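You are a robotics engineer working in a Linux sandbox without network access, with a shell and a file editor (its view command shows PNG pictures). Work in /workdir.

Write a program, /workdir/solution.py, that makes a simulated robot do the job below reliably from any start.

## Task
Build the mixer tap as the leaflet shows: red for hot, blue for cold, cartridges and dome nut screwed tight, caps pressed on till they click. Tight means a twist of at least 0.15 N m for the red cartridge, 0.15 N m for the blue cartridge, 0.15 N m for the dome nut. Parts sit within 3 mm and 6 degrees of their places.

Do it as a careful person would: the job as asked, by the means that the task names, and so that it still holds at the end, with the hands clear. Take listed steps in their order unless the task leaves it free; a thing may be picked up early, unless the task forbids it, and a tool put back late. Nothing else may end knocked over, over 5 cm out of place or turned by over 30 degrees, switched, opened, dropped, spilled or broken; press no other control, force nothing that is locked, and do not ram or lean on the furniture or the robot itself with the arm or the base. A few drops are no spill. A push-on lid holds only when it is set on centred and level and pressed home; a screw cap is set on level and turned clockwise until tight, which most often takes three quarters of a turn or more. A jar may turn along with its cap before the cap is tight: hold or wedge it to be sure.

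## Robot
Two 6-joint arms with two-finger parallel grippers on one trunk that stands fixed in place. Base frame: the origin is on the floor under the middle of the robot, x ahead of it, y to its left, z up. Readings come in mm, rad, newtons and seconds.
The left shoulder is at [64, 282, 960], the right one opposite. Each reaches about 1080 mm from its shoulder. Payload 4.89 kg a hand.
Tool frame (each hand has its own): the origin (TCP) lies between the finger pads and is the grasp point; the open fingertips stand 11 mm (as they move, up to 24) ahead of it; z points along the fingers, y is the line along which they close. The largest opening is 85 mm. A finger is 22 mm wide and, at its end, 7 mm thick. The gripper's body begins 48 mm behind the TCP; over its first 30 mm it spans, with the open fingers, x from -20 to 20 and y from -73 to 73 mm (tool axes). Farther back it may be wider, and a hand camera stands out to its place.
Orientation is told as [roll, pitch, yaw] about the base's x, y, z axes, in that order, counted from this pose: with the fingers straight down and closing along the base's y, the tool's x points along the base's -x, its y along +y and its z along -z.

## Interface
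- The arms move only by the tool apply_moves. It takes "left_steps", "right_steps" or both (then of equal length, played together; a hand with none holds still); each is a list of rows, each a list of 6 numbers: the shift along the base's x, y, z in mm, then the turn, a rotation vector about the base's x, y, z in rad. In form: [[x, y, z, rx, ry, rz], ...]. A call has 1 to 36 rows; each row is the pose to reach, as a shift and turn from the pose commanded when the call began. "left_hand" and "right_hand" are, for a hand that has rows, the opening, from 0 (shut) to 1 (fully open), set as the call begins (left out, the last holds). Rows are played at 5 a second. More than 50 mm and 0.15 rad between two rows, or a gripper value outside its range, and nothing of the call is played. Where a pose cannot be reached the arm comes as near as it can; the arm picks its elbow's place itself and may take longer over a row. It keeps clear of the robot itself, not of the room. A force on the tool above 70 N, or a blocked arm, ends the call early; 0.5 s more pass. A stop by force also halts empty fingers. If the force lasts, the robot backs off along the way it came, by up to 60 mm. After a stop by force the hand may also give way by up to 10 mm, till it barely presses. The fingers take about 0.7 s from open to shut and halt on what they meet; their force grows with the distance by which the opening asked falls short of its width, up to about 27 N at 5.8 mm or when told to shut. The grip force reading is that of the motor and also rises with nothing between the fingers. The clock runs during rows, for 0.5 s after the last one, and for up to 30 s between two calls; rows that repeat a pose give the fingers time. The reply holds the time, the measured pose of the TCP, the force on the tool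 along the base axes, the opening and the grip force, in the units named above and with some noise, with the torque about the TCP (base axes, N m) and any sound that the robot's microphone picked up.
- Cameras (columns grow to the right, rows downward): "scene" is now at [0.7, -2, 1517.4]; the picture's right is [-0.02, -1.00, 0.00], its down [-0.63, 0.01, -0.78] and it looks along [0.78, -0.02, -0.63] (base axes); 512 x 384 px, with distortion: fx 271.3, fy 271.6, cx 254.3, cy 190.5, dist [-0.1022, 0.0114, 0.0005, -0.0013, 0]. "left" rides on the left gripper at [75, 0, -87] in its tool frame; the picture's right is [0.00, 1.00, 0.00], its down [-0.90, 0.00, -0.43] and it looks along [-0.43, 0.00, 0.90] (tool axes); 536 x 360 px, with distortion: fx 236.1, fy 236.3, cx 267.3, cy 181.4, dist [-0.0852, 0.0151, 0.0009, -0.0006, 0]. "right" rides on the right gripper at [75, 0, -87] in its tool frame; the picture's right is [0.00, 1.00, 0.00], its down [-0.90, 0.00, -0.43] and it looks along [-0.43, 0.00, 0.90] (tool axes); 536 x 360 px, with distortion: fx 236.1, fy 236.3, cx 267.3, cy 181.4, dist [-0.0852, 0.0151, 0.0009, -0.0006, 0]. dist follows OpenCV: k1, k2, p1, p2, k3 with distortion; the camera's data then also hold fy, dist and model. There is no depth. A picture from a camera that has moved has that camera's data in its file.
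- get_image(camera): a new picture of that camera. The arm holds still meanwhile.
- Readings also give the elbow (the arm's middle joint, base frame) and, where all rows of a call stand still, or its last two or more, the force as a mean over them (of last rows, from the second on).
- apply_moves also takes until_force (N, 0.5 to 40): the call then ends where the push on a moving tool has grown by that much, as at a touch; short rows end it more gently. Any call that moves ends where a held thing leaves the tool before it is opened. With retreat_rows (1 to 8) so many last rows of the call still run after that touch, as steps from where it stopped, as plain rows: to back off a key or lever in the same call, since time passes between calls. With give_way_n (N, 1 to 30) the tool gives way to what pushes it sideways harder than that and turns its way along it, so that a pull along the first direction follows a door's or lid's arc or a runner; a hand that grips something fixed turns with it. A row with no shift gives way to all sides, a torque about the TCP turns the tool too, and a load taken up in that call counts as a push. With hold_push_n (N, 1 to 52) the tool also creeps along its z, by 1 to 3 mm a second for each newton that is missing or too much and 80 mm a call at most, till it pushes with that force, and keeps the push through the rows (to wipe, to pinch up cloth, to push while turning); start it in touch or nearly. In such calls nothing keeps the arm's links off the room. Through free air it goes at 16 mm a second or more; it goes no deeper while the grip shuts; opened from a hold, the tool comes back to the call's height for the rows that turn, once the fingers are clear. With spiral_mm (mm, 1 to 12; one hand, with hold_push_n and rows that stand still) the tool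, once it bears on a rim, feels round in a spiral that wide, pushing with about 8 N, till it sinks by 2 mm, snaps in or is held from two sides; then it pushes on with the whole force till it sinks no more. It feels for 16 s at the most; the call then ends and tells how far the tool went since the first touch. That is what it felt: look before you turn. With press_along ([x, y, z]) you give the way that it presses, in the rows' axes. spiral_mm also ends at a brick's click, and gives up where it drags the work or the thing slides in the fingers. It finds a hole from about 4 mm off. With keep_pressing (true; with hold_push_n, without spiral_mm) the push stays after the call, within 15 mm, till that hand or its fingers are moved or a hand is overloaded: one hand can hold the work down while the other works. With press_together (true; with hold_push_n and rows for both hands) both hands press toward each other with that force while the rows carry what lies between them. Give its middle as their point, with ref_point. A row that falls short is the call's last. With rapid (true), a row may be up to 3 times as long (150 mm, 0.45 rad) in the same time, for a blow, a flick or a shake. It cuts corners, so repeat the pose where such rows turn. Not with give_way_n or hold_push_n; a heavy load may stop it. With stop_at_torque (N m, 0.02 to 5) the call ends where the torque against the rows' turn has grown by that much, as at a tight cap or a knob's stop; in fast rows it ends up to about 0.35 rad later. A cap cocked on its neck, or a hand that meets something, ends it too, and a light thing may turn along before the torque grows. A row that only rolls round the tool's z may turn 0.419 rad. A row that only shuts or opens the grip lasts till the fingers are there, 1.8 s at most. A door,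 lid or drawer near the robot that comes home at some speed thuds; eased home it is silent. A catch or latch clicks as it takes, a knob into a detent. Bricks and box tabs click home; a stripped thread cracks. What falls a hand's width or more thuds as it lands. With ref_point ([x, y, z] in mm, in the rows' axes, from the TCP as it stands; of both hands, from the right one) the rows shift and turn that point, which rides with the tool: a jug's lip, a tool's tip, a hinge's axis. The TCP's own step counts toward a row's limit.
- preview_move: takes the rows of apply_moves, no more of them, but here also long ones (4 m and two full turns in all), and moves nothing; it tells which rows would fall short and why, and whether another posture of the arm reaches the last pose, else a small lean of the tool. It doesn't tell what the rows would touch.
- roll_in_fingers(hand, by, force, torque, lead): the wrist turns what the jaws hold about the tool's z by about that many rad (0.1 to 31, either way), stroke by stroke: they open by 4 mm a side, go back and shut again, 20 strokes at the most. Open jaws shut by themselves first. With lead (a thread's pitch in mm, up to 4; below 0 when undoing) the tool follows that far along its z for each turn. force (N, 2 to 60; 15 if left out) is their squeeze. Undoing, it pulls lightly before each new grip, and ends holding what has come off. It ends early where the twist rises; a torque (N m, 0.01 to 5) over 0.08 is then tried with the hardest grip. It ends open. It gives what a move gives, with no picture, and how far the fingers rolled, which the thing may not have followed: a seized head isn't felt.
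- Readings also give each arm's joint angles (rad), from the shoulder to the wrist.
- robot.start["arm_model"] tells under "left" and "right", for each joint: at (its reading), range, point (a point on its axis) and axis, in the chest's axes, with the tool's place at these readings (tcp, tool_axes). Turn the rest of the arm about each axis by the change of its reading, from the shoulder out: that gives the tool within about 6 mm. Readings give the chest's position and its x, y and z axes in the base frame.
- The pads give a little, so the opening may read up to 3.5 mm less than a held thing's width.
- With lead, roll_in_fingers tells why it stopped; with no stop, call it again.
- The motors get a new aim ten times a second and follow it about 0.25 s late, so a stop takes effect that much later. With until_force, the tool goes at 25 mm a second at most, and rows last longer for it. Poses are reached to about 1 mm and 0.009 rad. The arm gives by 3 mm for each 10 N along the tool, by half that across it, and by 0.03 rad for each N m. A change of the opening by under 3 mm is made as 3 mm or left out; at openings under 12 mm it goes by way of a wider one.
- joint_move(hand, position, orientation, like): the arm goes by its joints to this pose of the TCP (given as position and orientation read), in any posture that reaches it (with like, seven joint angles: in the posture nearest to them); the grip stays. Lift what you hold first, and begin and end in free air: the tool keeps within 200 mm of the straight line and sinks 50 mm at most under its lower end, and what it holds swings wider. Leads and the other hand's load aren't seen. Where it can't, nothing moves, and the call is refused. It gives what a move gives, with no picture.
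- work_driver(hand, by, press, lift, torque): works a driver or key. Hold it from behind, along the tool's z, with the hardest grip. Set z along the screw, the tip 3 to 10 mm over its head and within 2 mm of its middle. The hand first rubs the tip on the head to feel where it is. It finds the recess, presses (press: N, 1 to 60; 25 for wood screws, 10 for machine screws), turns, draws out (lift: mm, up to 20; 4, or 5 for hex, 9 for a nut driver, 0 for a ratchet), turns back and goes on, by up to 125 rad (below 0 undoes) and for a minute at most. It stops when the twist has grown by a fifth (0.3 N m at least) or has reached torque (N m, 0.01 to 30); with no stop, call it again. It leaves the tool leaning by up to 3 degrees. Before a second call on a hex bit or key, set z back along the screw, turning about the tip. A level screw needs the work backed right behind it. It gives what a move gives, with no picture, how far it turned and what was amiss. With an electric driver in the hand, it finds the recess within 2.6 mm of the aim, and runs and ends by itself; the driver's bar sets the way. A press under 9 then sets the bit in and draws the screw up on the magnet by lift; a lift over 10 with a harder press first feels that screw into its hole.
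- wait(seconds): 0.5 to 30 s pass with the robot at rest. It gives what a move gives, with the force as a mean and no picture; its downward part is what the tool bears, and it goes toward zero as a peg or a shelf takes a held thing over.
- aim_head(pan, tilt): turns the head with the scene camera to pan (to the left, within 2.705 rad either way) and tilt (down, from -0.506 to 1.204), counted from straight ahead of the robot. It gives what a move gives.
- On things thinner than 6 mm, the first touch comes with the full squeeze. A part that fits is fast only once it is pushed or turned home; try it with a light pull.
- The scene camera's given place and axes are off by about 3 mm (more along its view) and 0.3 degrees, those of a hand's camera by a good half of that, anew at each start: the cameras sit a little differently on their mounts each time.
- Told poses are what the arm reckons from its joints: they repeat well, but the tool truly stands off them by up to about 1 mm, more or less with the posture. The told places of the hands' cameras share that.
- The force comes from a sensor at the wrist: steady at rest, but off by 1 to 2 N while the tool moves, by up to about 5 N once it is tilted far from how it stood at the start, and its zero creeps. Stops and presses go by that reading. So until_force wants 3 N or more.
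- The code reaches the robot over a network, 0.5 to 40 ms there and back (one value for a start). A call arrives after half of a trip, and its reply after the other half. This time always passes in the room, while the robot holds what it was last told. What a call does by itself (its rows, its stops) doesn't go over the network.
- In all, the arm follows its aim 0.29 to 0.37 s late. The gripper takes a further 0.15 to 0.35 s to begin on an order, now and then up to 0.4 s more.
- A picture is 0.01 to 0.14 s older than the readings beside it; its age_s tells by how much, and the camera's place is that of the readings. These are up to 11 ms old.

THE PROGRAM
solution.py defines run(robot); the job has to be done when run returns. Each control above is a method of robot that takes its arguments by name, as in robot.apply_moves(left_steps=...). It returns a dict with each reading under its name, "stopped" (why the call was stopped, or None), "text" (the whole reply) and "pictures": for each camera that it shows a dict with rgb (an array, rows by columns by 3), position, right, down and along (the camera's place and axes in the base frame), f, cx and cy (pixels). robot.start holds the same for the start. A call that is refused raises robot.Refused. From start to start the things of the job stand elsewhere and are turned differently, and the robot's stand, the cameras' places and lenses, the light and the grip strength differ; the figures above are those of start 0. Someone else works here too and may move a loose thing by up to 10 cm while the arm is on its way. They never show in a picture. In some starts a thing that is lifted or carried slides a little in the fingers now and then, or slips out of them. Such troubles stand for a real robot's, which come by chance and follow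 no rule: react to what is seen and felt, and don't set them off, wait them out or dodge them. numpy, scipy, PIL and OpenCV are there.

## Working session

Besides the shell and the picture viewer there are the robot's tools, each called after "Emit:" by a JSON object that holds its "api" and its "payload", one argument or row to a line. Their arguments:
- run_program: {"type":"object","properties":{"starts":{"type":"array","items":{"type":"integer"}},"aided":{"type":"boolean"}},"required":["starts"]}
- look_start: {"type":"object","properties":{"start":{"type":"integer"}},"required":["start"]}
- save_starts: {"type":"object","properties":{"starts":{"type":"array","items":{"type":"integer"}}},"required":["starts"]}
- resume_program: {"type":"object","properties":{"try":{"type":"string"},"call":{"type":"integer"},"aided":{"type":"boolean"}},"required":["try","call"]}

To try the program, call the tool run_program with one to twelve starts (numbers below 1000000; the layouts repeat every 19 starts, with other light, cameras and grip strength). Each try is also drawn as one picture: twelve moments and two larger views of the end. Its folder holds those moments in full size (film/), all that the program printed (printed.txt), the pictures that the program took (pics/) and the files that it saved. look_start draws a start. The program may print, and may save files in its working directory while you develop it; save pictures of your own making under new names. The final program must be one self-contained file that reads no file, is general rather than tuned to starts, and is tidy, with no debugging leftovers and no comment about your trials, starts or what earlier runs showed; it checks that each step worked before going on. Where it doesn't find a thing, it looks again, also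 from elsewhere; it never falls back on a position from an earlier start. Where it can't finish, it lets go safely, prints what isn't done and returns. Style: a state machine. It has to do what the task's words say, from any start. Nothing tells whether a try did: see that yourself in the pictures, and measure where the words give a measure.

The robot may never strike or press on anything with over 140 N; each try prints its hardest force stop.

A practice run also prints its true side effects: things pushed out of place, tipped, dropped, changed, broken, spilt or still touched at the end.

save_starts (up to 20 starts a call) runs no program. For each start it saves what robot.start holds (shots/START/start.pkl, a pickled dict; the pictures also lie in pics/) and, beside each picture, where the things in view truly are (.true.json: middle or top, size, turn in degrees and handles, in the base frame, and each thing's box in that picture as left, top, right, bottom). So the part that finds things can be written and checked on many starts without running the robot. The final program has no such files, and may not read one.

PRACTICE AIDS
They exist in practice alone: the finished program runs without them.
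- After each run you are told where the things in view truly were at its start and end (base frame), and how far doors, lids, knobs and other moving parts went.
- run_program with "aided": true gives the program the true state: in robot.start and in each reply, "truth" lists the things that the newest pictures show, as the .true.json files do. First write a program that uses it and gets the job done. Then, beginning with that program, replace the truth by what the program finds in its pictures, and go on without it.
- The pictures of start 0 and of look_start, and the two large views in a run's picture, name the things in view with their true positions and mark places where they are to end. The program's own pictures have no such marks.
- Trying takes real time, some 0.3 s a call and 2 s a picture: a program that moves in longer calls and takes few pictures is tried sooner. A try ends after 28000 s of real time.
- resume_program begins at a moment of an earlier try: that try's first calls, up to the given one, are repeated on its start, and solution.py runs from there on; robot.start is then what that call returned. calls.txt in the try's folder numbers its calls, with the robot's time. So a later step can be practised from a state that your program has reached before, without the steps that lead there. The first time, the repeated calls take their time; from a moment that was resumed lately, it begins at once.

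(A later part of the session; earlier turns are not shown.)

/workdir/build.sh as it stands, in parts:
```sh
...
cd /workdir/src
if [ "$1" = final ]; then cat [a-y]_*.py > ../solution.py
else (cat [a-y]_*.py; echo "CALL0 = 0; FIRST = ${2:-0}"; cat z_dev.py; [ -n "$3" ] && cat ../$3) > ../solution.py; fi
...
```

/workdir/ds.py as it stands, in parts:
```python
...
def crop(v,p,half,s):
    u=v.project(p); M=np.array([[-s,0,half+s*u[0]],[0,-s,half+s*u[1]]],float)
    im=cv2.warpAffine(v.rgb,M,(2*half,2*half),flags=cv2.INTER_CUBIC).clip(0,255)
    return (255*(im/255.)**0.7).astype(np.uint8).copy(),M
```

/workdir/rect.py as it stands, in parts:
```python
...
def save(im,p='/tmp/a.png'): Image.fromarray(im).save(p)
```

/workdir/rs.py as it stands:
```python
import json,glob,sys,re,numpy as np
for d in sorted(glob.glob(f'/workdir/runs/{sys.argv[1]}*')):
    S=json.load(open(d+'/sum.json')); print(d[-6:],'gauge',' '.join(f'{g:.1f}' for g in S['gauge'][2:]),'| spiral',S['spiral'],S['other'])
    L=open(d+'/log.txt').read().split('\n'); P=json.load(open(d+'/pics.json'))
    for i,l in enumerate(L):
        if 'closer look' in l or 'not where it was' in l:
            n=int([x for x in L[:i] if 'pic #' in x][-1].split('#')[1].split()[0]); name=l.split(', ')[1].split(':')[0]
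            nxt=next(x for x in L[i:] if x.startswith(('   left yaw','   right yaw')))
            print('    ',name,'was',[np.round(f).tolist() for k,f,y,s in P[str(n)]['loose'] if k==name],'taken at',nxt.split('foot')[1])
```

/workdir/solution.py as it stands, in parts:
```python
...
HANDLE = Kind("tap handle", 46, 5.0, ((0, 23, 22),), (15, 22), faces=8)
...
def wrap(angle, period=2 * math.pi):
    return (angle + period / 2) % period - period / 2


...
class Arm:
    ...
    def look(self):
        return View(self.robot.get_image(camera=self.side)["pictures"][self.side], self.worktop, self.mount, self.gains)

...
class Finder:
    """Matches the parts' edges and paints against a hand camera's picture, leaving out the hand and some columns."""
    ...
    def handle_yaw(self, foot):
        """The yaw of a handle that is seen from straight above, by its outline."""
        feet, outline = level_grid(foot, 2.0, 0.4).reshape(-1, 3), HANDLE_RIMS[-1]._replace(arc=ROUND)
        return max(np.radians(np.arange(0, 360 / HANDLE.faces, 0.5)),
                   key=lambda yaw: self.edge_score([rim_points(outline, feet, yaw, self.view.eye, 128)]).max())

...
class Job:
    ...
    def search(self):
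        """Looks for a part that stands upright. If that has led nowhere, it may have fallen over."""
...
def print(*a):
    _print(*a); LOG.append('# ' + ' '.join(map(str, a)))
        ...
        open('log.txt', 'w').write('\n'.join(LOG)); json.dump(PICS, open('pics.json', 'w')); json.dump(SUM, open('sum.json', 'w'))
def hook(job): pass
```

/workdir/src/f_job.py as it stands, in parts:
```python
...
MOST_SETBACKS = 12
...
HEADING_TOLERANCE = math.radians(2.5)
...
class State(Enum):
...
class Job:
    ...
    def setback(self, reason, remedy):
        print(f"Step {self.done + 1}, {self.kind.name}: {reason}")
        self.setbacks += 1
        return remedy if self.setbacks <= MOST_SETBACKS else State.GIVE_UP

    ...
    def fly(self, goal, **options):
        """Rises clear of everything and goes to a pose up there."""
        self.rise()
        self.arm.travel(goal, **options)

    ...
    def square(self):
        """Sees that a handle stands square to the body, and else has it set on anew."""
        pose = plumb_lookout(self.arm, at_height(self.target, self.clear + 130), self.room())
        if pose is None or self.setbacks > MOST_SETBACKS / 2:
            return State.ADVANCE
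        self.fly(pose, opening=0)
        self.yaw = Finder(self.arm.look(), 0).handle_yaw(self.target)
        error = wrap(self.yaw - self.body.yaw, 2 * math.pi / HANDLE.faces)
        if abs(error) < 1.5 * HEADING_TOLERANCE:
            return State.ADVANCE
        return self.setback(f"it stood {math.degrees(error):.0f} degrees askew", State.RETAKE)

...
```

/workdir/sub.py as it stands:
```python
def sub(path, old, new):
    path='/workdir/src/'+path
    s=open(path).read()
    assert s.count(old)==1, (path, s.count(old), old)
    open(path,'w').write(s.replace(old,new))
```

```bash
cd /workdir && python rs.py 034 | grep gauge | cut -c1-130; python - <<'E'
import glob,re
from PIL import Image
W=Image.new('RGB',(1608,360))
for i,s in enumerate((92,95,100)): W.paste(Image.open(sorted(glob.glob(f'runs/034_start{s}/pics/*.png'))[-1]),(536*i,0))
W.save('/tmp/last.png')
for f in sorted(glob.glob('runs/*/log.txt')):
    src=open(f.replace('log.txt','solution.py')).read()
    if src.count('def hook')>1: continue
    L=open(f).read().split('\n')
    for i,l in enumerate(L):
        if l.startswith('# ') and 'slipped' in l:
            st=next(m for m in L[i::-1] if m.startswith('== '))
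            mv=next(m for m in L[i::-1] if re.match(r'\d+ t',m))
            nx=[m[2:].split(': ')[-1][:28] for m in L[i+1:i+next((k for k,m in enumerate(L[i:]) if m.startswith('== advance')),200)] if m.startswith('# ')]
            print(f.split('/')[1],st[3:],re.search(r'\d+r \[.*?\]',mv)[0][:26],re.search(r'> (\[.*?\])',mv)[1],nx[:3])
E
```

```text
art100 gauge -0.1 -0.1 -0.6 -0.4 0.0 0.1 0.0 -0.1 -0.5 -0.3 0.3 0.9 0.8 1.1 | spiral [9] [14, -0.4, -1.0]
art101 gauge -0.2 -0.4 -0.2 -0.4 0.1 0.1 -0.1 -0.0 -0.4 -0.4 -0.0 0.9 0.8 1.0 | spiral [3, 8, 12] [16, 0.9, 0.8]
art102 gauge 0.2 0.1 -0.3 -0.4 0.3 0.1 0.2 -0.0 -0.1 -0.2 0.2 1.0 1.1 1.2 | spiral [9, 11, 12] [14, 0.7, 0.3]
art103 gauge 0.1 -0.2 -0.4 -0.7 -0.1 -0.1 0.0 0.0 0.1 -0.1 -0.4 0.1 0.9 0.7 1.1 | spiral [4, 8, 11, 12] [14, -0.9, -0.9]
tart92 gauge -1.0 -0.1 -0.8 -0.9 0.1 -0.2 -0.1 0.0 -0.5 -0.5 -0.0 0.8 0.7 0.8 | spiral [5, 6, 7, 8, 11, 13] [15, 0.5, -0.5]
tart93 gauge 0.1 -0.1 -0.5 -0.1 0.1 0.0 0.1 0.3 0.4 -0.5 -0.3 0.2 0.9 0.8 0.8 | spiral [7, 8, 9, 10] [15, 0.9, -0.2]
tart94 gauge -1.0 0.0 -0.7 -0.8 -0.0 -0.1 0.1 -0.2 0.1 -0.2 -0.3 0.1 0.5 0.5 0.9 | spiral [10, 11] [16, -12.7, 0.8, 0.3]
tart95 gauge -0.2 -1.2 -0.6 -0.6 0.0 0.2 0.3 0.4 0.2 -0.5 -0.2 -0.0 0.9 0.9 1.0 | spiral [5, 7, 11] [16, -1.7, -0.8]
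tart96 gauge 0.1 -0.1 -0.1 -0.2 0.2 0.2 0.1 0.3 -0.4 -0.4 0.1 0.8 1.0 0.9 | spiral [5, 10] [14, 1.2, 0.1]
tart97 gauge -0.1 -0.2 -0.8 -0.7 0.1 0.0 0.1 -0.1 -0.3 -0.4 0.1 0.8 0.8 0.9 | spiral [4, 5, 7, 9, 10, 12] [14, -0.1, -0.2]
tart98 gauge -0.2 0.0 -0.4 -0.7 0.1 0.1 0.2 -0.2 -0.4 -0.4 0.2 0.8 0.5 0.8 | spiral [8, 9, 11] [14, -0.6, -1.6]
tart99 gauge 0.1 -0.1 -0.6 -0.7 0.1 0.3 0.0 -0.1 -0.2 -0.1 -0.2 0.2 0.7 0.6 0.8 | spiral [9] [14, 0.6, 0.5]
015_start1 carry 3 blue cartridge 7r [0.1, -0.2, 106.3, -0.0 [693.2, 241.0, 1015.2] ["it can't be found", 'blue cartridge, chrome cover']
016_start20 grip 0 rubber seal 1r [0.0, 0.0, 0.0, 0.0, 0. [674.8, -195.0, 890.7] []
016_start22 carry 11 swivel spout 19r [-74.0, 173.7, -0.1, 0 [706.2, -99.2, 1036.0] ["it can't be found", 'swivel spout, glide ring, do']
016_start23 carry 11 swivel spout 5r [0.0, 0.0, 60.5, 0.0, 0 [786.1, -112.5, 1033.1] []
016_start26 carry 4 chrome cover 7r [-46.0, -259.7, -0.1, 0 [615.2, -164.9, 1015.6] ['it is not on the tap']
016_start28 grip 1 rubber seal 1r [0.0, 0.0, 0.0, 0.0, 0. [623.6, -203.5, 890.8] ["it can't be found", 'rubber seal, red cartridge, ']
022_start20 grip 0 rubber seal 4r [0.0, 0.0, 0.0, 0.0, 0. [675.0, -194.2, 890.5] []
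022_start21 seat 4 chrome cover 4r [0.0, 0.0, 0.0, 0.0, 0. [757.9, -103.4, 962.4] []
022_start21 carry 13 dome nut 8r [0.1, 0.2, 126.0, -0.0, [672.1, -381.1, 1029.0] ['it is not there on a closer ', 'it is not where it was', 'it is not where it was']
025_start46 carry 2 red cartridge 7r [-0.0, -0.3, 103.4, 0.0 [722.6, 271.0, 1007.8] []
025_start52 carry 5 chrome cover 7r [96.8, -242.9, -0.0, 0. [820.5, -25.7, 1016.1] ['it is not on the tap', 'it does not stand free in a ', 'it does not stand free in a ']
026_start56 carry 4 chrome cover 7r [-0.1, 0.1, 110.4, 0.0, [743.7, 320.2, 979.6] []
026_start56 carry 13 dome nut 8r [0.1, -0.1, 125.4, 0.0, [773.1, -337.3, 1029.5] []
028_start70 carry 13 dome nut 8r [-0.0, -0.5, 125.4, -0. [781.1, -338.8, 986.6] []
033_start81 grip 1 rubber seal 4r [-0.0, 0.1, 11.9, 0.0,  [667.3, -314.3, 903.0] ['the fingers did not get it']
034_start100 grip 0 rubber seal 5r [-0.0, -0.1, 12.0, -0.0 [666.4, -313.1, 901.7] []
034_start92 carry 2 red cartridge 7r [0.1, -0.0, 103.4, 0.0, [829.0, 192.9, 989.4] ['it does not stand free in a ']
034_start94 grip 0 rubber seal 5r [-0.1, -0.0, 12.0, 0.0, [719.2, -190.8, 903.0] []
034_start95 carry 6 tap handle 7r [-0.2, -0.3, 114.3, -0. [835.7, 270.8, 998.0] []
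034_start96 carry 13 dome nut 8r [-0.1, -0.3, 126.0, 0.0 [735.5, -339.2, 1010.2] []
```

View /tmp/last.png

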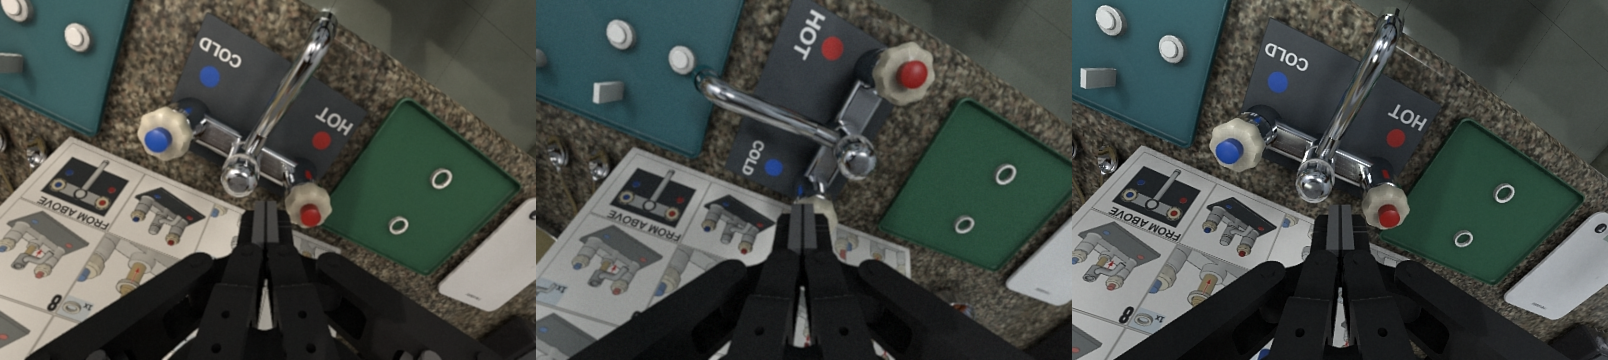

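```bash
cd /workdir && cp -r src src_v7 && python - <<'E'
from sub import sub
sub('f_job.py','''        if pose is None or self.setbacks > MOST_SETBACKS / 2:
            return State.ADVANCE
        self.fly(pose, opening=0)
        self.yaw = Finder(self.arm.look(), 0).handle_yaw(self.target)
        error = wrap(self.yaw - self.body.yaw, 2 * math.pi / HANDLE.faces)
        if abs(error) < 1.5 * HEADING_TOLERANCE:
''','''        if pose is None:
            return self.setback("it can't be seen from straight above", State.ADVANCE)
        self.fly(pose, opening=0)
        self.yaw = Finder(self.arm.look(), 0).handle_yaw(self.target)
        error = wrap(self.yaw - self.body.yaw, 2 * math.pi / HANDLE.faces)
        if abs(error) < HEADING_TOLERANCE * min(1.5 + 0.05 * self.setbacks, 2.0):
''')
E
./build.sh final; wc -l solution.py; awk 'length>120' solution.py; python -m pyflakes solution.py 2>&1 | head; python - <<'E'
import ast,re,collections
s=open('/workdir/solution.py').read(); t=ast.parse(s)
names=[n.name for n in ast.walk(t) if isinstance(n,(ast.FunctionDef,ast.ClassDef))]+[x.id for n in t.body if isinstance(n,ast.Assign) for tg in n.targets for x in ast.walk(tg) if isinstance(x,ast.Name)]+[a.asname or a.name for n in t.body if isinstance(n,(ast.Import,ast.ImportFrom)) for a in n.names]
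print([n for n in set(names) if len(re.findall(r'\b'+n+r'\b',s))<2 and 'State.'+n.upper() not in s])
print([l.strip() for l in s.split('\n') if re.search(r'open\(|pickle|truth|trial|earlier run|debug|TODO',l)])
E
python - <<'E'
import glob
from PIL import Image
f=sorted(glob.glob('/workdir/runs/034_start95/pics/*.png')); Image.open(f[-2]).save('/tmp/last.png')
E
```

```text
2009 solution.py
python3.13: No module named pyflakes
[]
[]
```

View /tmp/last.png

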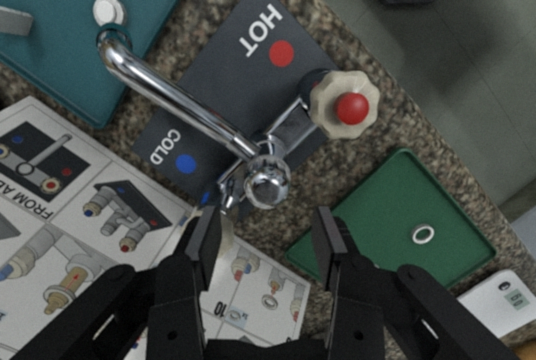

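```bash
cd /workdir && cp solution.py final_v2.py && ls runs/034_start95/film | tail -3 && python - <<'E'
import glob
from PIL import Image
f=sorted(glob.glob('/workdir/runs/034_start95/film/*'))
im=Image.open(f[-1]); print(f[-1],im.size)
im.crop((200,120,360,240)).resize((800,600),Image.LANCZOS).save('/tmp/last.png')
E
```

```text
09_997s.png
10_1173s.png
11_1375s.png
/workdir/runs/034_start95/film/11_1375s.png (640, 400)
```

View /tmp/last.png

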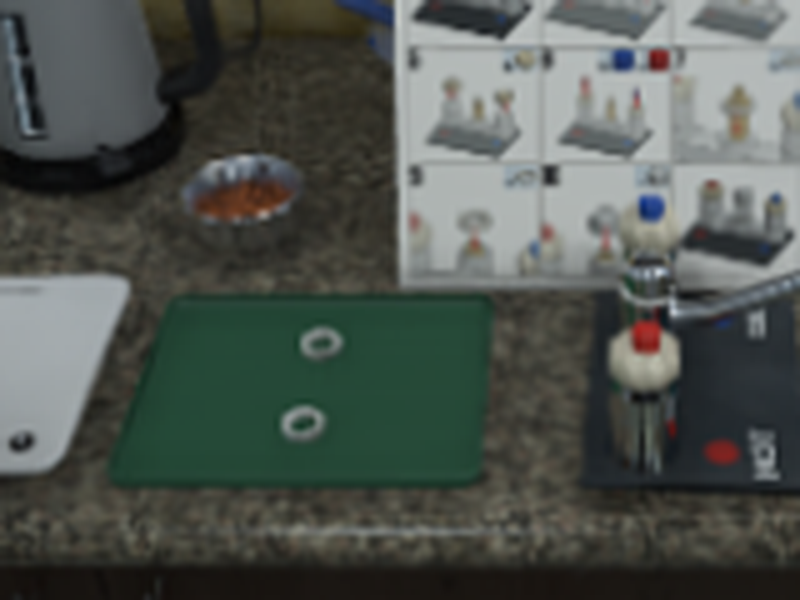

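Emit:
{"api": "run_program", "payload": {
  "starts": [104,105,106,107,108,109,110,111,112,113,114,115]
}}

```text
start 104: the program ran to its end; ended at 1145 s after 486 calls; force stops 0; side effects: none; picture: runs/035_start104/film.png
truly, at the start (base frame, mm): mixer body middle [707.0, 18.0, 912.0], turned -88.0 degrees; rubber seal middle [624.0, -148.0, 868.0], turned 179.0 degrees; chrome cover middle [633.0, 366.0, 878.0], turned 179.0 degrees; tap handle middle [723.0, 365.0, 875.0], turned 179.0 degrees; glide ring middle [684.0, -154.0, 874.0], turned 179.0 degrees; rubber seal middle [623.0, -203.0, 868.0], turned 179.0 degrees; chrome cover middle [632.0, 206.0, 878.0], turned 179.0 degrees; tap handle middle [722.0, 205.0, 875.0], turned 179.0 degrees; glide ring middle [683.0, -224.0, 874.0], turned 179.0 degrees; swivel spout middle [743.0, -253.0, 899.0], turned 179.0 degrees; red cartridge middle [723.0, 285.0, 897.0], turned 179.0 degrees; red handle cap middle [622.0, -318.0, 870.0], turned 179.0 degrees; blue cartridge middle [633.0, 286.0, 897.0], turned 179.0 degrees; blue handle cap middle [622.0, -263.0, 870.0], turned 179.0 degrees; dome nut middle [682.0, -293.0, 875.0], turned 179.0 degrees; teal tray middle [688.0, -234.0, 881.0], turned -91.0 degrees
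truly, at the end (base frame, mm): mixer body middle [707.0, 18.0, 912.0], turned -88.0 degrees; chrome cover middle [744.0, -55.0, 924.0], turned 138.0 degrees; tap handle middle [740.0, 94.0, 949.0], turned 179.0 degrees; glide ring middle [742.0, 20.0, 950.0], turned -142.0 degrees; chrome cover middle [740.0, 94.0, 924.0], turned 169.0 degrees; tap handle middle [744.0, -56.0, 949.0], turned 136.0 degrees; glide ring middle [743.0, 19.0, 909.0], turned -131.0 degrees; swivel spout middle [676.0, 17.0, 944.0], turned -88.0 degrees; red handle cap middle [740.0, 94.0, 967.0], turned -151.0 degrees; blue handle cap middle [744.0, -56.0, 967.0], turned -162.0 degrees; dome nut middle [742.0, 19.0, 964.0], turned -154.0 degrees; kitchen scale middle [700.0, 530.0, 869.0], turned -90.0 degrees; green tray middle [678.0, 285.0, 866.0], turned -91.0 degrees; teal tray middle [688.0, -234.0, 881.0], turned -91.0 degrees; potato middle [660.0, 740.0, 886.0], turned -180.0 degrees
truly, parts that move: kitchen scale tare button slides from 0 (shut) to 2 (open) mm: -0 at the start, -0 to -0 on the way, -0 at the end; top drawer slides from 0 (shut) to 515 (open) mm: -0 at the start, -0 to -0 on the way, -0 at the end
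The tap is built.

start 105: the program ran to its end; ended at 1194 s after 520 calls; force stops 0; side effects: none; picture: runs/035_start105/film.png
truly, at the start (base frame, mm): mixer body middle [743.0, -14.0, 912.0], turned -88.0 degrees; rubber seal middle [675.0, -195.0, 868.0], turned 180.0 degrees; chrome cover middle [695.0, 320.0, 878.0], turned 180.0 degrees; tap handle middle [785.0, 320.0, 875.0], turned 180.0 degrees; glide ring middle [735.0, -200.0, 874.0], turned 180.0 degrees; rubber seal middle [675.0, -250.0, 868.0], turned 180.0 degrees; chrome cover middle [695.0, 160.0, 878.0], turned 180.0 degrees; tap handle middle [785.0, 160.0, 875.0], turned 180.0 degrees; glide ring middle [735.0, -270.0, 874.0], turned 180.0 degrees; swivel spout middle [795.0, -299.0, 899.0], turned 180.0 degrees; red cartridge middle [785.0, 240.0, 897.0], turned 180.0 degrees; red handle cap middle [675.0, -365.0, 870.0], turned 180.0 degrees; blue cartridge middle [695.0, 240.0, 897.0], turned 180.0 degrees; blue handle cap middle [675.0, -310.0, 870.0], turned 180.0 degrees; dome nut middle [735.0, -340.0, 875.0], turned 180.0 degrees; teal tray middle [740.0, -280.0, 881.0], turned -90.0 degrees
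truly, at the end (base frame, mm): mixer body middle [743.0, -14.0, 912.0], turned -88.0 degrees; chrome cover middle [776.0, 62.0, 924.0], turned 150.0 degrees; tap handle middle [781.0, -88.0, 949.0], turned 138.0 degrees; glide ring middle [779.0, -13.0, 909.0], turned -141.0 degrees; chrome cover middle [781.0, -89.0, 924.0], turned -179.0 degrees; tap handle middle [777.0, 62.0, 949.0], turned -177.0 degrees; glide ring middle [779.0, -13.0, 950.0], turned -170.0 degrees; swivel spout middle [712.0, -15.0, 944.0], turned -89.0 degrees; red cartridge middle [776.0, 62.0, 936.0], turned -165.0 degrees; red handle cap middle [776.0, 62.0, 967.0], turned -146.0 degrees; blue cartridge middle [780.0, -88.0, 936.0], turned -175.0 degrees; blue handle cap middle [780.0, -88.0, 967.0], turned -171.0 degrees; dome nut middle [778.0, -13.0, 964.0], turned -151.0 degrees; kitchen scale middle [750.0, 480.0, 869.0], turned -90.0 degrees; teal tray middle [740.0, -280.0, 881.0], turned -90.0 degrees; green tray middle [740.0, 240.0, 866.0], turned -90.0 degrees
truly, parts that move: kitchen scale tare button slides from 0 (shut) to 2 (open) mm: -0 at the start, -0 to -0 on the way, -0 at the end
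Step 6, chrome cover: the fingers met something on the way down
Step 6, chrome cover: it is not where it was
The tap is built.

start 106: the program ran to its end; ended at 1178 s after 502 calls; force stops 0; side effects: none; picture: runs/035_start106/film.png
truly, at the start (base frame, mm): mixer body middle [666.0, -15.0, 912.0], turned -84.0 degrees; rubber seal middle [612.0, -228.0, 868.0], turned 180.0 degrees; chrome cover middle [645.0, 320.0, 878.0], turned -180.0 degrees; tap handle middle [735.0, 320.0, 875.0], turned -180.0 degrees; glide ring middle [672.0, -233.0, 874.0], turned 180.0 degrees; rubber seal middle [612.0, -283.0, 868.0], turned 180.0 degrees; chrome cover middle [645.0, 160.0, 878.0], turned -180.0 degrees; tap handle middle [735.0, 160.0, 875.0], turned -180.0 degrees; glide ring middle [672.0, -303.0, 874.0], turned 180.0 degrees; swivel spout middle [732.0, -333.0, 899.0], turned 180.0 degrees; red cartridge middle [735.0, 240.0, 897.0], turned 180.0 degrees; red handle cap middle [611.0, -398.0, 870.0], turned 180.0 degrees; blue cartridge middle [645.0, 240.0, 897.0], turned 180.0 degrees; blue handle cap middle [611.0, -343.0, 870.0], turned 180.0 degrees; dome nut middle [671.0, -373.0, 875.0], turned 180.0 degrees; teal tray middle [677.0, -313.0, 881.0], turned -90.0 degrees
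truly, at the end (base frame, mm): mixer body middle [666.0, -15.0, 912.0], turned -84.0 degrees; chrome cover middle [694.0, 64.0, 924.0], turned 160.0 degrees; tap handle middle [709.0, -86.0, 949.0], turned 142.0 degrees; glide ring middle [702.0, -12.0, 909.0], turned -133.0 degrees; chrome cover middle [709.0, -87.0, 924.0], turned 164.0 degrees; tap handle middle [694.0, 63.0, 949.0], turned 140.0 degrees; glide ring middle [701.0, -12.0, 950.0], turned -171.0 degrees; swivel spout middle [635.0, -18.0, 944.0], turned -85.0 degrees; red cartridge middle [694.0, 63.0, 936.0], turned -163.0 degrees; blue cartridge middle [709.0, -87.0, 936.0], turned -172.0 degrees; blue handle cap middle [709.0, -87.0, 967.0], turned -145.0 degrees; dome nut middle [701.0, -12.0, 964.0], turned -141.0 degrees; kitchen scale middle [700.0, 480.0, 869.0], turned -90.0 degrees; teal tray middle [677.0, -314.0, 881.0], turned -90.0 degrees; green tray middle [690.0, 240.0, 866.0], turned -90.0 degrees; potato middle [660.0, 690.0, 886.0], turned -180.0 degrees
truly, parts that move: kitchen scale tare button slides from 0 (shut) to 2 (open) mm: -0 at the start, -0 to -0 on the way, -0 at the end; top drawer slides from 0 (shut) to 515 (open) mm: -0 at the start, -0 to -0 on the way, -0 at the end
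Step 4, blue cartridge: it did not go in
Step 4, blue cartridge: it slipped out of the fingers
Step 4, blue cartridge: it stands 4 mm too high
The tap is built.

start 107: the program ran to its end; ended at 1161 s after 511 calls; force stops 0; side effects: none; picture: runs/035_start107/film.png
truly, at the start (base frame, mm): mixer body middle [720.0, -67.0, 912.0], turned -93.0 degrees; rubber seal middle [675.0, -245.0, 868.0], turned 180.0 degrees; chrome cover middle [695.0, 270.0, 878.0], turned 180.0 degrees; tap handle middle [785.0, 270.0, 875.0], turned 180.0 degrees; glide ring middle [735.0, -250.0, 874.0], turned 180.0 degrees; rubber seal middle [675.0, -300.0, 868.0], turned 180.0 degrees; chrome cover middle [695.0, 110.0, 878.0], turned 180.0 degrees; tap handle middle [785.0, 110.0, 875.0], turned 180.0 degrees; glide ring middle [735.0, -320.0, 874.0], turned 180.0 degrees; swivel spout middle [795.0, -349.0, 899.0], turned 180.0 degrees; red cartridge middle [785.0, 190.0, 897.0], turned 180.0 degrees; red handle cap middle [675.0, -415.0, 870.0], turned 180.0 degrees; blue cartridge middle [695.0, 190.0, 897.0], turned 180.0 degrees; blue handle cap middle [675.0, -360.0, 870.0], turned 180.0 degrees; dome nut middle [735.0, -390.0, 875.0], turned 180.0 degrees; kitchen scale tare button middle [664.0, 375.0, 879.0], slid to -0.0 (shut 0.0, open 2.0)
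truly, at the end (base frame, mm): mixer body middle [720.0, -66.0, 912.0], turned -93.0 degrees; chrome cover middle [759.0, 7.0, 924.0], turned 150.0 degrees; tap handle middle [759.0, 7.0, 949.0], turned 177.0 degrees; glide ring middle [755.0, -69.0, 909.0], turned -130.0 degrees; chrome cover middle [750.0, -144.0, 924.0], turned -180.0 degrees; tap handle middle [750.0, -143.0, 949.0], turned 131.0 degrees; glide ring middle [755.0, -68.0, 950.0], turned -171.0 degrees; swivel spout middle [688.0, -64.0, 944.0], turned -93.0 degrees; red cartridge middle [759.0, 7.0, 936.0], turned -163.0 degrees; red handle cap middle [759.0, 7.0, 967.0], turned -146.0 degrees; dome nut middle [755.0, -68.0, 964.0], turned -146.0 degrees; kitchen scale middle [750.0, 430.0, 869.0], turned -90.0 degrees; teal tray middle [740.0, -331.0, 881.0], turned -90.0 degrees; potato middle [710.0, 640.0, 886.0], turned 180.0 degrees
truly, parts that move: kitchen scale tare button slides from 0 (shut) to 2 (open) mm: -0 at the start, -0 to -0 on the way, -0 at the end; kettle switch turns from 0 (shut) to 14 (open) degrees: 0 at the start, 0 to 0 on the way, 0 at the end; top drawer slides from 0 (shut) to 515 (open) mm: -0 at the start, -0 to -0 on the way, -0 at the end
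Step 7, tap handle: it is not there on a closer look
The tap is built.

start 108: the program ran to its end; ended at 1251 s after 549 calls; force stops 0; side effects: none; picture: runs/035_start108/film.png
truly, at the start (base frame, mm): mixer body middle [812.0, -28.0, 912.0], turned -93.0 degrees; rubber seal middle [725.0, -195.0, 868.0], turned 180.0 degrees; chrome cover middle [732.0, 306.0, 878.0], turned 180.0 degrees; tap handle middle [822.0, 306.0, 875.0], turned 180.0 degrees; glide ring middle [785.0, -200.0, 874.0], turned 180.0 degrees; rubber seal middle [725.0, -250.0, 868.0], turned 180.0 degrees; chrome cover middle [732.0, 146.0, 878.0], turned 180.0 degrees; tap handle middle [822.0, 146.0, 875.0], turned 180.0 degrees; glide ring middle [785.0, -270.0, 874.0], turned 180.0 degrees; swivel spout middle [845.0, -299.0, 899.0], turned 180.0 degrees; red cartridge middle [822.0, 226.0, 897.0], turned 180.0 degrees; red handle cap middle [725.0, -365.0, 870.0], turned 180.0 degrees; blue cartridge middle [732.0, 226.0, 897.0], turned 180.0 degrees; blue handle cap middle [725.0, -310.0, 870.0], turned 180.0 degrees; dome nut middle [785.0, -340.0, 875.0], turned 180.0 degrees; teal tray middle [790.0, -280.0, 881.0], turned -90.0 degrees
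truly, at the end (base frame, mm): mixer body middle [812.0, -28.0, 912.0], turned -93.0 degrees; chrome cover middle [842.0, -106.0, 924.0], turned 130.0 degrees; tap handle middle [851.0, 44.0, 949.0], turned 178.0 degrees; glide ring middle [847.0, -30.0, 909.0], turned -141.0 degrees; chrome cover middle [850.0, 44.0, 924.0], turned 164.0 degrees; tap handle middle [843.0, -105.0, 949.0], turned 131.0 degrees; swivel spout middle [780.0, -26.0, 944.0], turned -94.0 degrees; red cartridge middle [851.0, 44.0, 936.0], turned -163.0 degrees; red handle cap middle [851.0, 44.0, 967.0], turned -145.0 degrees; dome nut middle [847.0, -30.0, 964.0], turned -153.0 degrees; kitchen scale middle [800.0, 480.0, 869.0], turned -90.0 degrees; teal tray middle [790.0, -280.0, 881.0], turned -90.0 degrees
truly, parts that move: kitchen scale tare button slides from 0 (shut) to 2 (open) mm: -0 at the start, -0 to -0 on the way, -0 at the end; top drawer slides from 0 (shut) to 515 (open) mm: -0 at the start, -0 to -0 on the way, -0 at the end
Step 8, tap handle: it stood 10 degrees askew
The tap is built.

start 109: the program ran to its end; ended at 1207 s after 521 calls; force stops 0; side effects: none; picture: runs/035_start109/film.png
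truly, at the start (base frame, mm): mixer body middle [799.0, 34.0, 912.0], turned -92.0 degrees; rubber seal middle [725.0, -138.0, 868.0], turned 180.0 degrees; chrome cover middle [745.0, 370.0, 878.0], turned 180.0 degrees; tap handle middle [835.0, 370.0, 875.0], turned 180.0 degrees; glide ring middle [785.0, -143.0, 874.0], turned 180.0 degrees; rubber seal middle [724.0, -193.0, 868.0], turned 180.0 degrees; chrome cover middle [745.0, 210.0, 878.0], turned 180.0 degrees; tap handle middle [835.0, 210.0, 875.0], turned 180.0 degrees; glide ring middle [784.0, -213.0, 874.0], turned 180.0 degrees; swivel spout middle [844.0, -243.0, 899.0], turned 180.0 degrees; red cartridge middle [835.0, 290.0, 897.0], turned 180.0 degrees; red handle cap middle [724.0, -308.0, 870.0], turned 180.0 degrees; blue cartridge middle [745.0, 290.0, 897.0], turned 180.0 degrees; blue handle cap middle [724.0, -253.0, 870.0], turned 180.0 degrees; dome nut middle [784.0, -283.0, 875.0], turned 180.0 degrees; green tray middle [790.0, 290.0, 866.0], turned -90.0 degrees
truly, at the end (base frame, mm): mixer body middle [798.0, 35.0, 912.0], turned -92.0 degrees; chrome cover middle [836.0, 109.0, 924.0], turned 140.0 degrees; tap handle middle [837.0, 109.0, 949.0], turned 178.0 degrees; glide ring middle [834.0, 33.0, 909.0], turned -133.0 degrees; chrome cover middle [831.0, -42.0, 924.0], turned 170.0 degrees; tap handle middle [831.0, -41.0, 949.0], turned -135.0 degrees; glide ring middle [833.0, 33.0, 950.0], turned 177.0 degrees; swivel spout middle [767.0, 37.0, 944.0], turned -93.0 degrees; red handle cap middle [836.0, 108.0, 967.0], turned -152.0 degrees; blue handle cap middle [831.0, -42.0, 967.0], turned -161.0 degrees; dome nut middle [833.0, 33.0, 964.0], turned -162.0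 degrees; kitchen scale middle [800.0, 530.0, 869.0], turned -90.0 degrees; green tray middle [790.0, 290.0, 866.0], turned -90.0 degrees
truly, parts that move: kitchen scale tare button slides from 0 (shut) to 2 (open) mm: -0 at the start, -0 to -0 on the way, -0 at the end
Step 1, rubber seal: it is not there on a closer look
The tap is built.

start 110: the program ran to its end; ended at 1425 s after 618 calls; force stops 0; side effects: none; picture: runs/035_start110/film.png
truly, at the start (base frame, mm): mixer body middle [734.0, -41.0, 912.0], turned 175.0 degrees; rubber seal middle [672.0, -220.0, 868.0], turned 179.0 degrees; chrome cover middle [682.0, 312.0, 878.0], turned -180.0 degrees; tap handle middle [772.0, 312.0, 875.0], turned -180.0 degrees; glide ring middle [732.0, -226.0, 874.0], turned 179.0 degrees; rubber seal middle [671.0, -275.0, 868.0], turned 179.0 degrees; chrome cover middle [682.0, 152.0, 878.0], turned -180.0 degrees; tap handle middle [772.0, 152.0, 875.0], turned -180.0 degrees; glide ring middle [731.0, -296.0, 874.0], turned 179.0 degrees; swivel spout middle [791.0, -326.0, 899.0], turned 179.0 degrees; red cartridge middle [772.0, 232.0, 897.0], turned -180.0 degrees; red handle cap middle [670.0, -390.0, 870.0], turned 179.0 degrees; blue cartridge middle [682.0, 232.0, 897.0], turned -180.0 degrees; blue handle cap middle [671.0, -335.0, 870.0], turned 179.0 degrees; dome nut middle [730.0, -366.0, 875.0], turned 179.0 degrees; teal tray middle [736.0, -306.0, 881.0], turned -91.0 degrees
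truly, at the end (base frame, mm): mixer body middle [735.0, -41.0, 912.0], turned 175.0 degrees; chrome cover middle [658.0, -71.0, 924.0], turned 150.0 degrees; tap handle middle [806.0, -82.0, 949.0], turned 178.0 degrees; glide ring middle [732.0, -76.0, 909.0], turned -176.0 degrees; chrome cover middle [807.0, -82.0, 924.0], turned 160.0 degrees; tap handle middle [657.0, -70.0, 949.0], turned 128.0 degrees; glide ring middle [732.0, -76.0, 950.0], turned -111.0 degrees; swivel spout middle [737.0, -10.0, 944.0], turned 175.0 degrees; red cartridge middle [807.0, -82.0, 936.0], turned -175.0 degrees; red handle cap middle [807.0, -82.0, 967.0], turned -157.0 degrees; blue cartridge middle [657.0, -70.0, 936.0], turned 7.0 degrees; blue handle cap middle [657.0, -70.0, 967.0], turned 174.0 degrees; dome nut middle [732.0, -76.0, 964.0], turned -144.0 degrees; kitchen scale middle [750.0, 480.0, 869.0], turned -90.0 degrees; teal tray middle [736.0, -306.0, 881.0], turned -91.0 degrees; green tray middle [727.0, 232.0, 866.0], turned -90.0 degrees
truly, parts that move: kitchen scale tare button slides from 0 (shut) to 2 (open) mm: -0 at the start, -0 to -0 on the way, -0 at the end; top drawer slides from 0 (shut) to 515 (open) mm: -0 at the start, -0 to -0 on the way, -0 at the end
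Step 4, blue cartridge: it slipped out of the fingers
Step 4, blue cartridge: it does not stand free in a tray
The tap is built.

start 111: the program ran to its end; ended at 1151 s after 532 calls; force stops 0; side effects: none; picture: runs/035_start111/film.png
truly, at the start (base frame, mm): mixer body middle [784.0, -61.0, 912.0], turned -93.0 degrees; rubber seal middle [725.0, -275.0, 868.0], turned 179.0 degrees; chrome cover middle [744.0, 277.0, 878.0], turned 177.0 degrees; tap handle middle [834.0, 272.0, 875.0], turned 177.0 degrees; glide ring middle [785.0, -281.0, 874.0], turned 179.0 degrees; rubber seal middle [723.0, -330.0, 868.0], turned 179.0 degrees; chrome cover middle [736.0, 117.0, 878.0], turned 177.0 degrees; tap handle middle [826.0, 112.0, 875.0], turned 177.0 degrees; glide ring middle [783.0, -351.0, 874.0], turned 179.0 degrees; swivel spout middle [842.0, -382.0, 899.0], turned 179.0 degrees; red cartridge middle [830.0, 192.0, 897.0], turned 177.0 degrees; red handle cap middle [721.0, -445.0, 870.0], turned 179.0 degrees; blue cartridge middle [740.0, 197.0, 897.0], turned 177.0 degrees; blue handle cap middle [722.0, -390.0, 870.0], turned 179.0 degrees; dome nut middle [781.0, -421.0, 875.0], turned 179.0 degrees; kitchen scale tare button middle [714.0, 375.0, 879.0], slid to -0.0 (shut 0.0, open 2.0)
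truly, at the end (base frame, mm): mixer body middle [785.0, -61.0, 912.0], turned -93.0 degrees; chrome cover middle [816.0, -137.0, 924.0], turned 126.0 degrees; tap handle middle [824.0, 12.0, 949.0], turned 176.0 degrees; glide ring middle [820.0, -63.0, 908.0], turned -102.0 degrees; chrome cover middle [824.0, 13.0, 924.0], turned 158.0 degrees; tap handle middle [816.0, -138.0, 949.0], turned 134.0 degrees; glide ring middle [783.0, -351.0, 874.0], turned 179.0 degrees; swivel spout middle [848.0, -377.0, 906.0], turned -179.0 degrees; red handle cap middle [824.0, 12.0, 967.0], turned -147.0 degrees; dome nut middle [781.0, -421.0, 875.0], turned 179.0 degrees; kitchen scale tare button middle [714.0, 375.0, 879.0], slid to -0.0 (shut 0.0, open 2.0); kitchen scale middle [800.0, 430.0, 869.0], turned -90.0 degrees; teal tray middle [788.0, -362.0, 881.0], turned -91.0 degrees; potato middle [760.0, 640.0, 886.0], turned 180.0 degrees
truly, parts that move: kitchen scale tare button slides from 0 (shut) to 2 (open) mm: -0 at the start, -0 to -0 on the way, -0 at the end; top drawer slides from 0 (shut) to 515 (open) mm: -0 at the start, -0 to -0 on the way, -0 at the end
Step 5, chrome cover: it slipped out of the fingers
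Step 12, swivel spout: it slipped out of the fingers
Step 12, swivel spout: the fingers met something on the way down
Step 12, swivel spout: no hand can take it
Step 12, swivel spout: the fingers met something on the way down
Step 12, swivel spout: no hand can take it
Step 12, swivel spout: it can't be found
Not done: swivel spout, glide ring, dome nut

start 112: the program ran to its end; ended at 1361 s after 605 calls; force stops 0; side effects: none; picture: runs/035_start112/film.png
truly, at the start (base frame, mm): mixer body middle [751.0, -122.0, 912.0], turned -96.0 degrees; rubber seal middle [675.0, -295.0, 868.0], turned 180.0 degrees; chrome cover middle [688.0, 227.0, 878.0], turned -179.0 degrees; tap handle middle [778.0, 228.0, 875.0], turned -179.0 degrees; glide ring middle [735.0, -300.0, 874.0], turned 180.0 degrees; rubber seal middle [675.0, -350.0, 868.0], turned 180.0 degrees; chrome cover middle [690.0, 67.0, 878.0], turned -179.0 degrees; tap handle middle [780.0, 68.0, 875.0], turned -179.0 degrees; glide ring middle [735.0, -370.0, 874.0], turned 180.0 degrees; swivel spout middle [795.0, -399.0, 899.0], turned 180.0 degrees; red cartridge middle [779.0, 148.0, 897.0], turned -179.0 degrees; red handle cap middle [675.0, -465.0, 870.0], turned 180.0 degrees; blue cartridge middle [689.0, 147.0, 897.0], turned -179.0 degrees; blue handle cap middle [675.0, -410.0, 870.0], turned 180.0 degrees; dome nut middle [735.0, -440.0, 875.0], turned 180.0 degrees; teal tray middle [740.0, -380.0, 881.0], turned -90.0 degrees
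truly, at the end (base frame, mm): mixer body middle [751.0, -121.0, 912.0], turned -96.0 degrees; chrome cover middle [778.0, -200.0, 924.0], turned 155.0 degrees; tap handle middle [778.0, -200.0, 949.0], turned 84.0 degrees; glide ring middle [786.0, -125.0, 909.0], turned -131.0 degrees; chrome cover middle [794.0, -50.0, 924.0], turned 171.0 degrees; tap handle middle [794.0, -50.0, 949.0], turned 174.0 degrees; swivel spout middle [720.0, -118.0, 944.0], turned -96.0 degrees; red cartridge middle [793.0, -50.0, 936.0], turned -164.0 degrees; red handle cap middle [793.0, -50.0, 967.0], turned -144.0 degrees; blue cartridge middle [778.0, -200.0, 936.0], turned 168.0 degrees; blue handle cap middle [778.0, -200.0, 967.0], turned -156.0 degrees; dome nut middle [786.0, -125.0, 964.0], turned -173.0 degrees; potato middle [710.0, 590.0, 886.0], turned 180.0 degrees; teal tray middle [740.0, -380.0, 881.0], turned -90.0 degrees; kitchen scale middle [750.0, 380.0, 869.0], turned -90.0 degrees
truly, parts that move: kitchen scale tare button slides from 0 (shut) to 2 (open) mm: -0 at the start, -0 to -0 on the way, -0 at the end
Step 7, tap handle: it slipped out of the fingers
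Step 8, tap handle: it stood 14 degrees askew
Step 8, tap handle: it stood -6 degrees askew
Step 14, dome nut: it did not go in
Step 14, dome nut: it slipped out of the fingers
Step 14, dome nut: it stands 10 mm too high
The tap is built.

start 113: the program ran to its end; ended at 1259 s after 529 calls; force stops 0; side effects: none; picture: runs/035_start113/film.png
truly, at the start (base frame, mm): mixer body middle [812.0, -16.0, 912.0], turned -93.0 degrees; rubber seal middle [719.0, -192.0, 868.0], turned 179.0 degrees; chrome cover middle [745.0, 320.0, 878.0], turned 180.0 degrees; tap handle middle [835.0, 320.0, 875.0], turned 180.0 degrees; glide ring middle [779.0, -198.0, 874.0], turned 179.0 degrees; rubber seal middle [718.0, -247.0, 868.0], turned 179.0 degrees; chrome cover middle [745.0, 160.0, 878.0], turned 180.0 degrees; tap handle middle [835.0, 160.0, 875.0], turned 180.0 degrees; glide ring middle [777.0, -268.0, 874.0], turned 179.0 degrees; swivel spout middle [837.0, -299.0, 899.0], turned 179.0 degrees; red cartridge middle [835.0, 240.0, 897.0], turned 180.0 degrees; red handle cap middle [716.0, -362.0, 870.0], turned 179.0 degrees; blue cartridge middle [745.0, 240.0, 897.0], turned 180.0 degrees; blue handle cap middle [717.0, -307.0, 870.0], turned 179.0 degrees; dome nut middle [776.0, -338.0, 875.0], turned 179.0 degrees; green tray middle [790.0, 240.0, 866.0], turned -90.0 degrees
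truly, at the end (base frame, mm): mixer body middle [812.0, -16.0, 912.0], turned -93.0 degrees; chrome cover middle [852.0, 56.0, 924.0], turned 149.0 degrees; tap handle middle [843.0, -93.0, 949.0], turned 174.0 degrees; glide ring middle [847.0, -18.0, 950.0], turned 159.0 degrees; chrome cover middle [843.0, -93.0, 924.0], turned 170.0 degrees; tap handle middle [851.0, 56.0, 949.0], turned 177.0 degrees; glide ring middle [848.0, -18.0, 909.0], turned -132.0 degrees; swivel spout middle [781.0, -14.0, 944.0], turned -94.0 degrees; red cartridge middle [851.0, 57.0, 936.0], turned -165.0 degrees; red handle cap middle [851.0, 57.0, 967.0], turned -147.0 degrees; blue cartridge middle [843.0, -93.0, 936.0], turned -165.0 degrees; blue handle cap middle [843.0, -93.0, 967.0], turned -171.0 degrees; dome nut middle [847.0, -18.0, 964.0], turned -158.0 degrees; kitchen scale middle [800.0, 480.0, 869.0], turned -90.0 degrees; teal tray middle [782.0, -279.0, 881.0], turned -91.0 degrees
truly, parts that move: kitchen scale tare button slides from 0 (shut) to 2 (open) mm: -0 at the start, -0 to -0 on the way, -0 at the end
The tap is built.

start 114: the program ran to its end; ended at 1223 s after 515 calls; force stops 0; side effects: none; picture: runs/035_start114/film.png
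truly, at the start (base frame, mm): mixer body middle [787.0, -81.0, 912.0], turned -3.0 degrees; rubber seal middle [724.0, -235.0, 868.0], turned 180.0 degrees; chrome cover middle [745.0, 270.0, 878.0], turned 180.0 degrees; tap handle middle [835.0, 270.0, 875.0], turned 180.0 degrees; glide ring middle [784.0, -240.0, 874.0], turned 180.0 degrees; rubber seal middle [723.0, -290.0, 868.0], turned 180.0 degrees; chrome cover middle [745.0, 110.0, 878.0], turned 180.0 degrees; tap handle middle [835.0, 110.0, 875.0], turned 180.0 degrees; glide ring middle [783.0, -310.0, 874.0], turned 180.0 degrees; swivel spout middle [843.0, -339.0, 899.0], turned 180.0 degrees; red cartridge middle [835.0, 190.0, 897.0], turned 180.0 degrees; red handle cap middle [723.0, -405.0, 870.0], turned 180.0 degrees; blue cartridge middle [745.0, 190.0, 897.0], turned 180.0 degrees; blue handle cap middle [723.0, -350.0, 870.0], turned 180.0 degrees; dome nut middle [783.0, -380.0, 875.0], turned 180.0 degrees; kitchen scale tare button middle [714.0, 375.0, 879.0], slid to -0.0 (shut 0.0, open 2.0)
truly, at the end (base frame, mm): mixer body middle [787.0, -81.0, 912.0], turned -3.0 degrees; chrome cover middle [864.0, -51.0, 924.0], turned 160.0 degrees; tap handle middle [714.0, -43.0, 949.0], turned 176.0 degrees; glide ring middle [789.0, -46.0, 909.0], turned -161.0 degrees; chrome cover middle [715.0, -43.0, 924.0], turned 170.0 degrees; tap handle middle [864.0, -50.0, 949.0], turned 130.0 degrees; glide ring middle [789.0, -46.0, 950.0], turned -110.0 degrees; swivel spout middle [785.0, -113.0, 944.0], turned -3.0 degrees; red cartridge middle [714.0, -42.0, 936.0], turned -176.0 degrees; red handle cap middle [714.0, -42.0, 967.0], turned -148.0 degrees; blue cartridge middle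 [864.0, -50.0, 936.0], turned 180.0 degrees; blue handle cap middle [864.0, -50.0, 967.0], turned -148.0 degrees; dome nut middle [789.0, -46.0, 964.0], turned -144.0 degrees; kitchen scale middle [800.0, 430.0, 869.0], turned -90.0 degrees; teal tray middle [788.0, -320.0, 881.0], turned -90.0 degrees; potato middle [760.0, 640.0, 886.0], turned 180.0 degrees
truly, parts that move: kitchen scale tare button slides from 0 (shut) to 2 (open) mm: -0 at the start, -0 to -0 on the way, -0 at the end
The tap is built.

start 115: the program ran to its end; ended at 1361 s after 581 calls; force stops 0; side effects: none; picture: runs/035_start115/film.png
truly, at the start (base frame, mm): mixer body middle [756.0, -18.0, 912.0], turned -95.0 degrees; rubber seal middle [675.0, -195.0, 868.0], turned 180.0 degrees; chrome cover middle [695.0, 320.0, 878.0], turned 180.0 degrees; tap handle middle [785.0, 320.0, 875.0], turned 180.0 degrees; glide ring middle [735.0, -200.0, 874.0], turned 180.0 degrees; rubber seal middle [675.0, -250.0, 868.0], turned 180.0 degrees; chrome cover middle [695.0, 160.0, 878.0], turned 180.0 degrees; tap handle middle [785.0, 160.0, 875.0], turned 180.0 degrees; glide ring middle [735.0, -270.0, 874.0], turned 180.0 degrees; swivel spout middle [795.0, -299.0, 899.0], turned 180.0 degrees; red cartridge middle [785.0, 240.0, 897.0], turned 180.0 degrees; red handle cap middle [675.0, -365.0, 870.0], turned 180.0 degrees; blue cartridge middle [695.0, 240.0, 897.0], turned 180.0 degrees; dome nut middle [735.0, -340.0, 875.0], turned 180.0 degrees; kitchen scale tare button middle [664.0, 425.0, 879.0], slid to -0.0 (shut 0.0, open 2.0); kitchen scale middle [750.0, 480.0, 869.0], turned -90.0 degrees
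truly, at the end (base frame, mm): mixer body middle [756.0, -18.0, 912.0], turned -95.0 degrees; chrome cover middle [784.0, -97.0, 924.0], turned 140.0 degrees; tap handle middle [798.0, 53.0, 949.0], turned 174.0 degrees; glide ring middle [791.0, -22.0, 909.0], turned -143.0 degrees; chrome cover middle [798.0, 53.0, 924.0], turned 154.0 degrees; tap handle middle [784.0, -97.0, 949.0], turned 176.0 degrees; glide ring middle [791.0, -22.0, 950.0], turned -170.0 degrees; swivel spout middle [725.0, -14.0, 944.0], turned -96.0 degrees; red handle cap middle [798.0, 53.0, 967.0], turned -147.0 degrees; blue cartridge middle [784.0, -96.0, 936.0], turned -173.0 degrees; dome nut middle [791.0, -21.0, 964.0], turned -171.0 degrees; kitchen scale middle [750.0, 480.0, 869.0], turned -90.0 degrees; teal tray middle [740.0, -280.0, 881.0], turned -90.0 degrees; green tray middle [740.0, 240.0, 866.0], turned -90.0 degrees; potato middle [710.0, 690.0, 886.0], turned 180.0 degrees
truly, parts that move: kitchen scale tare button slides from 0 (shut) to 2 (open) mm: -0 at the start, -0 to -0 on the way, -0 at the end
Step 7, tap handle: it is not there on a closer look
Step 8, tap handle: it stood -6 degrees askew
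Step 14, dome nut: it slipped out of the fingers
The tap is built.
```

```bash
cd /workdir && ls runs/035_start111/pics | grep png | tail -48 | tr '\n' ' '; python - <<'E'
import glob
from PIL import Image
f=sorted(glob.glob('/workdir/runs/035_start111/pics/*.png'))
print(len(f))
E
```

```text
443_right.png 449_right.png 451_right.png 454_right.png 462_right.png 469_right.png 475_right.png 477_right.png 481_right.png 489_right.png 491_right.png 493_right.png 496_right.png 501_right.png 503_right.png 505_right.png 507_right.png 511_right.png 516_right.png 518_right.png 521_left.png 524_right.png 527_left.png 529_left.png 531_left.png 534_right.png 536_right.png 539_right.png 541_right.png 543_right.png 546_left.png 549_right.png 552_left.png 554_left.png 556_left.png 559_right.png 561_right.png 564_right.png 566_right.png 568_right.png 571_left.png 574_right.png 577_left.png 579_left.png 581_left.png 584_right.png 586_right.png 588_right.png 130
```

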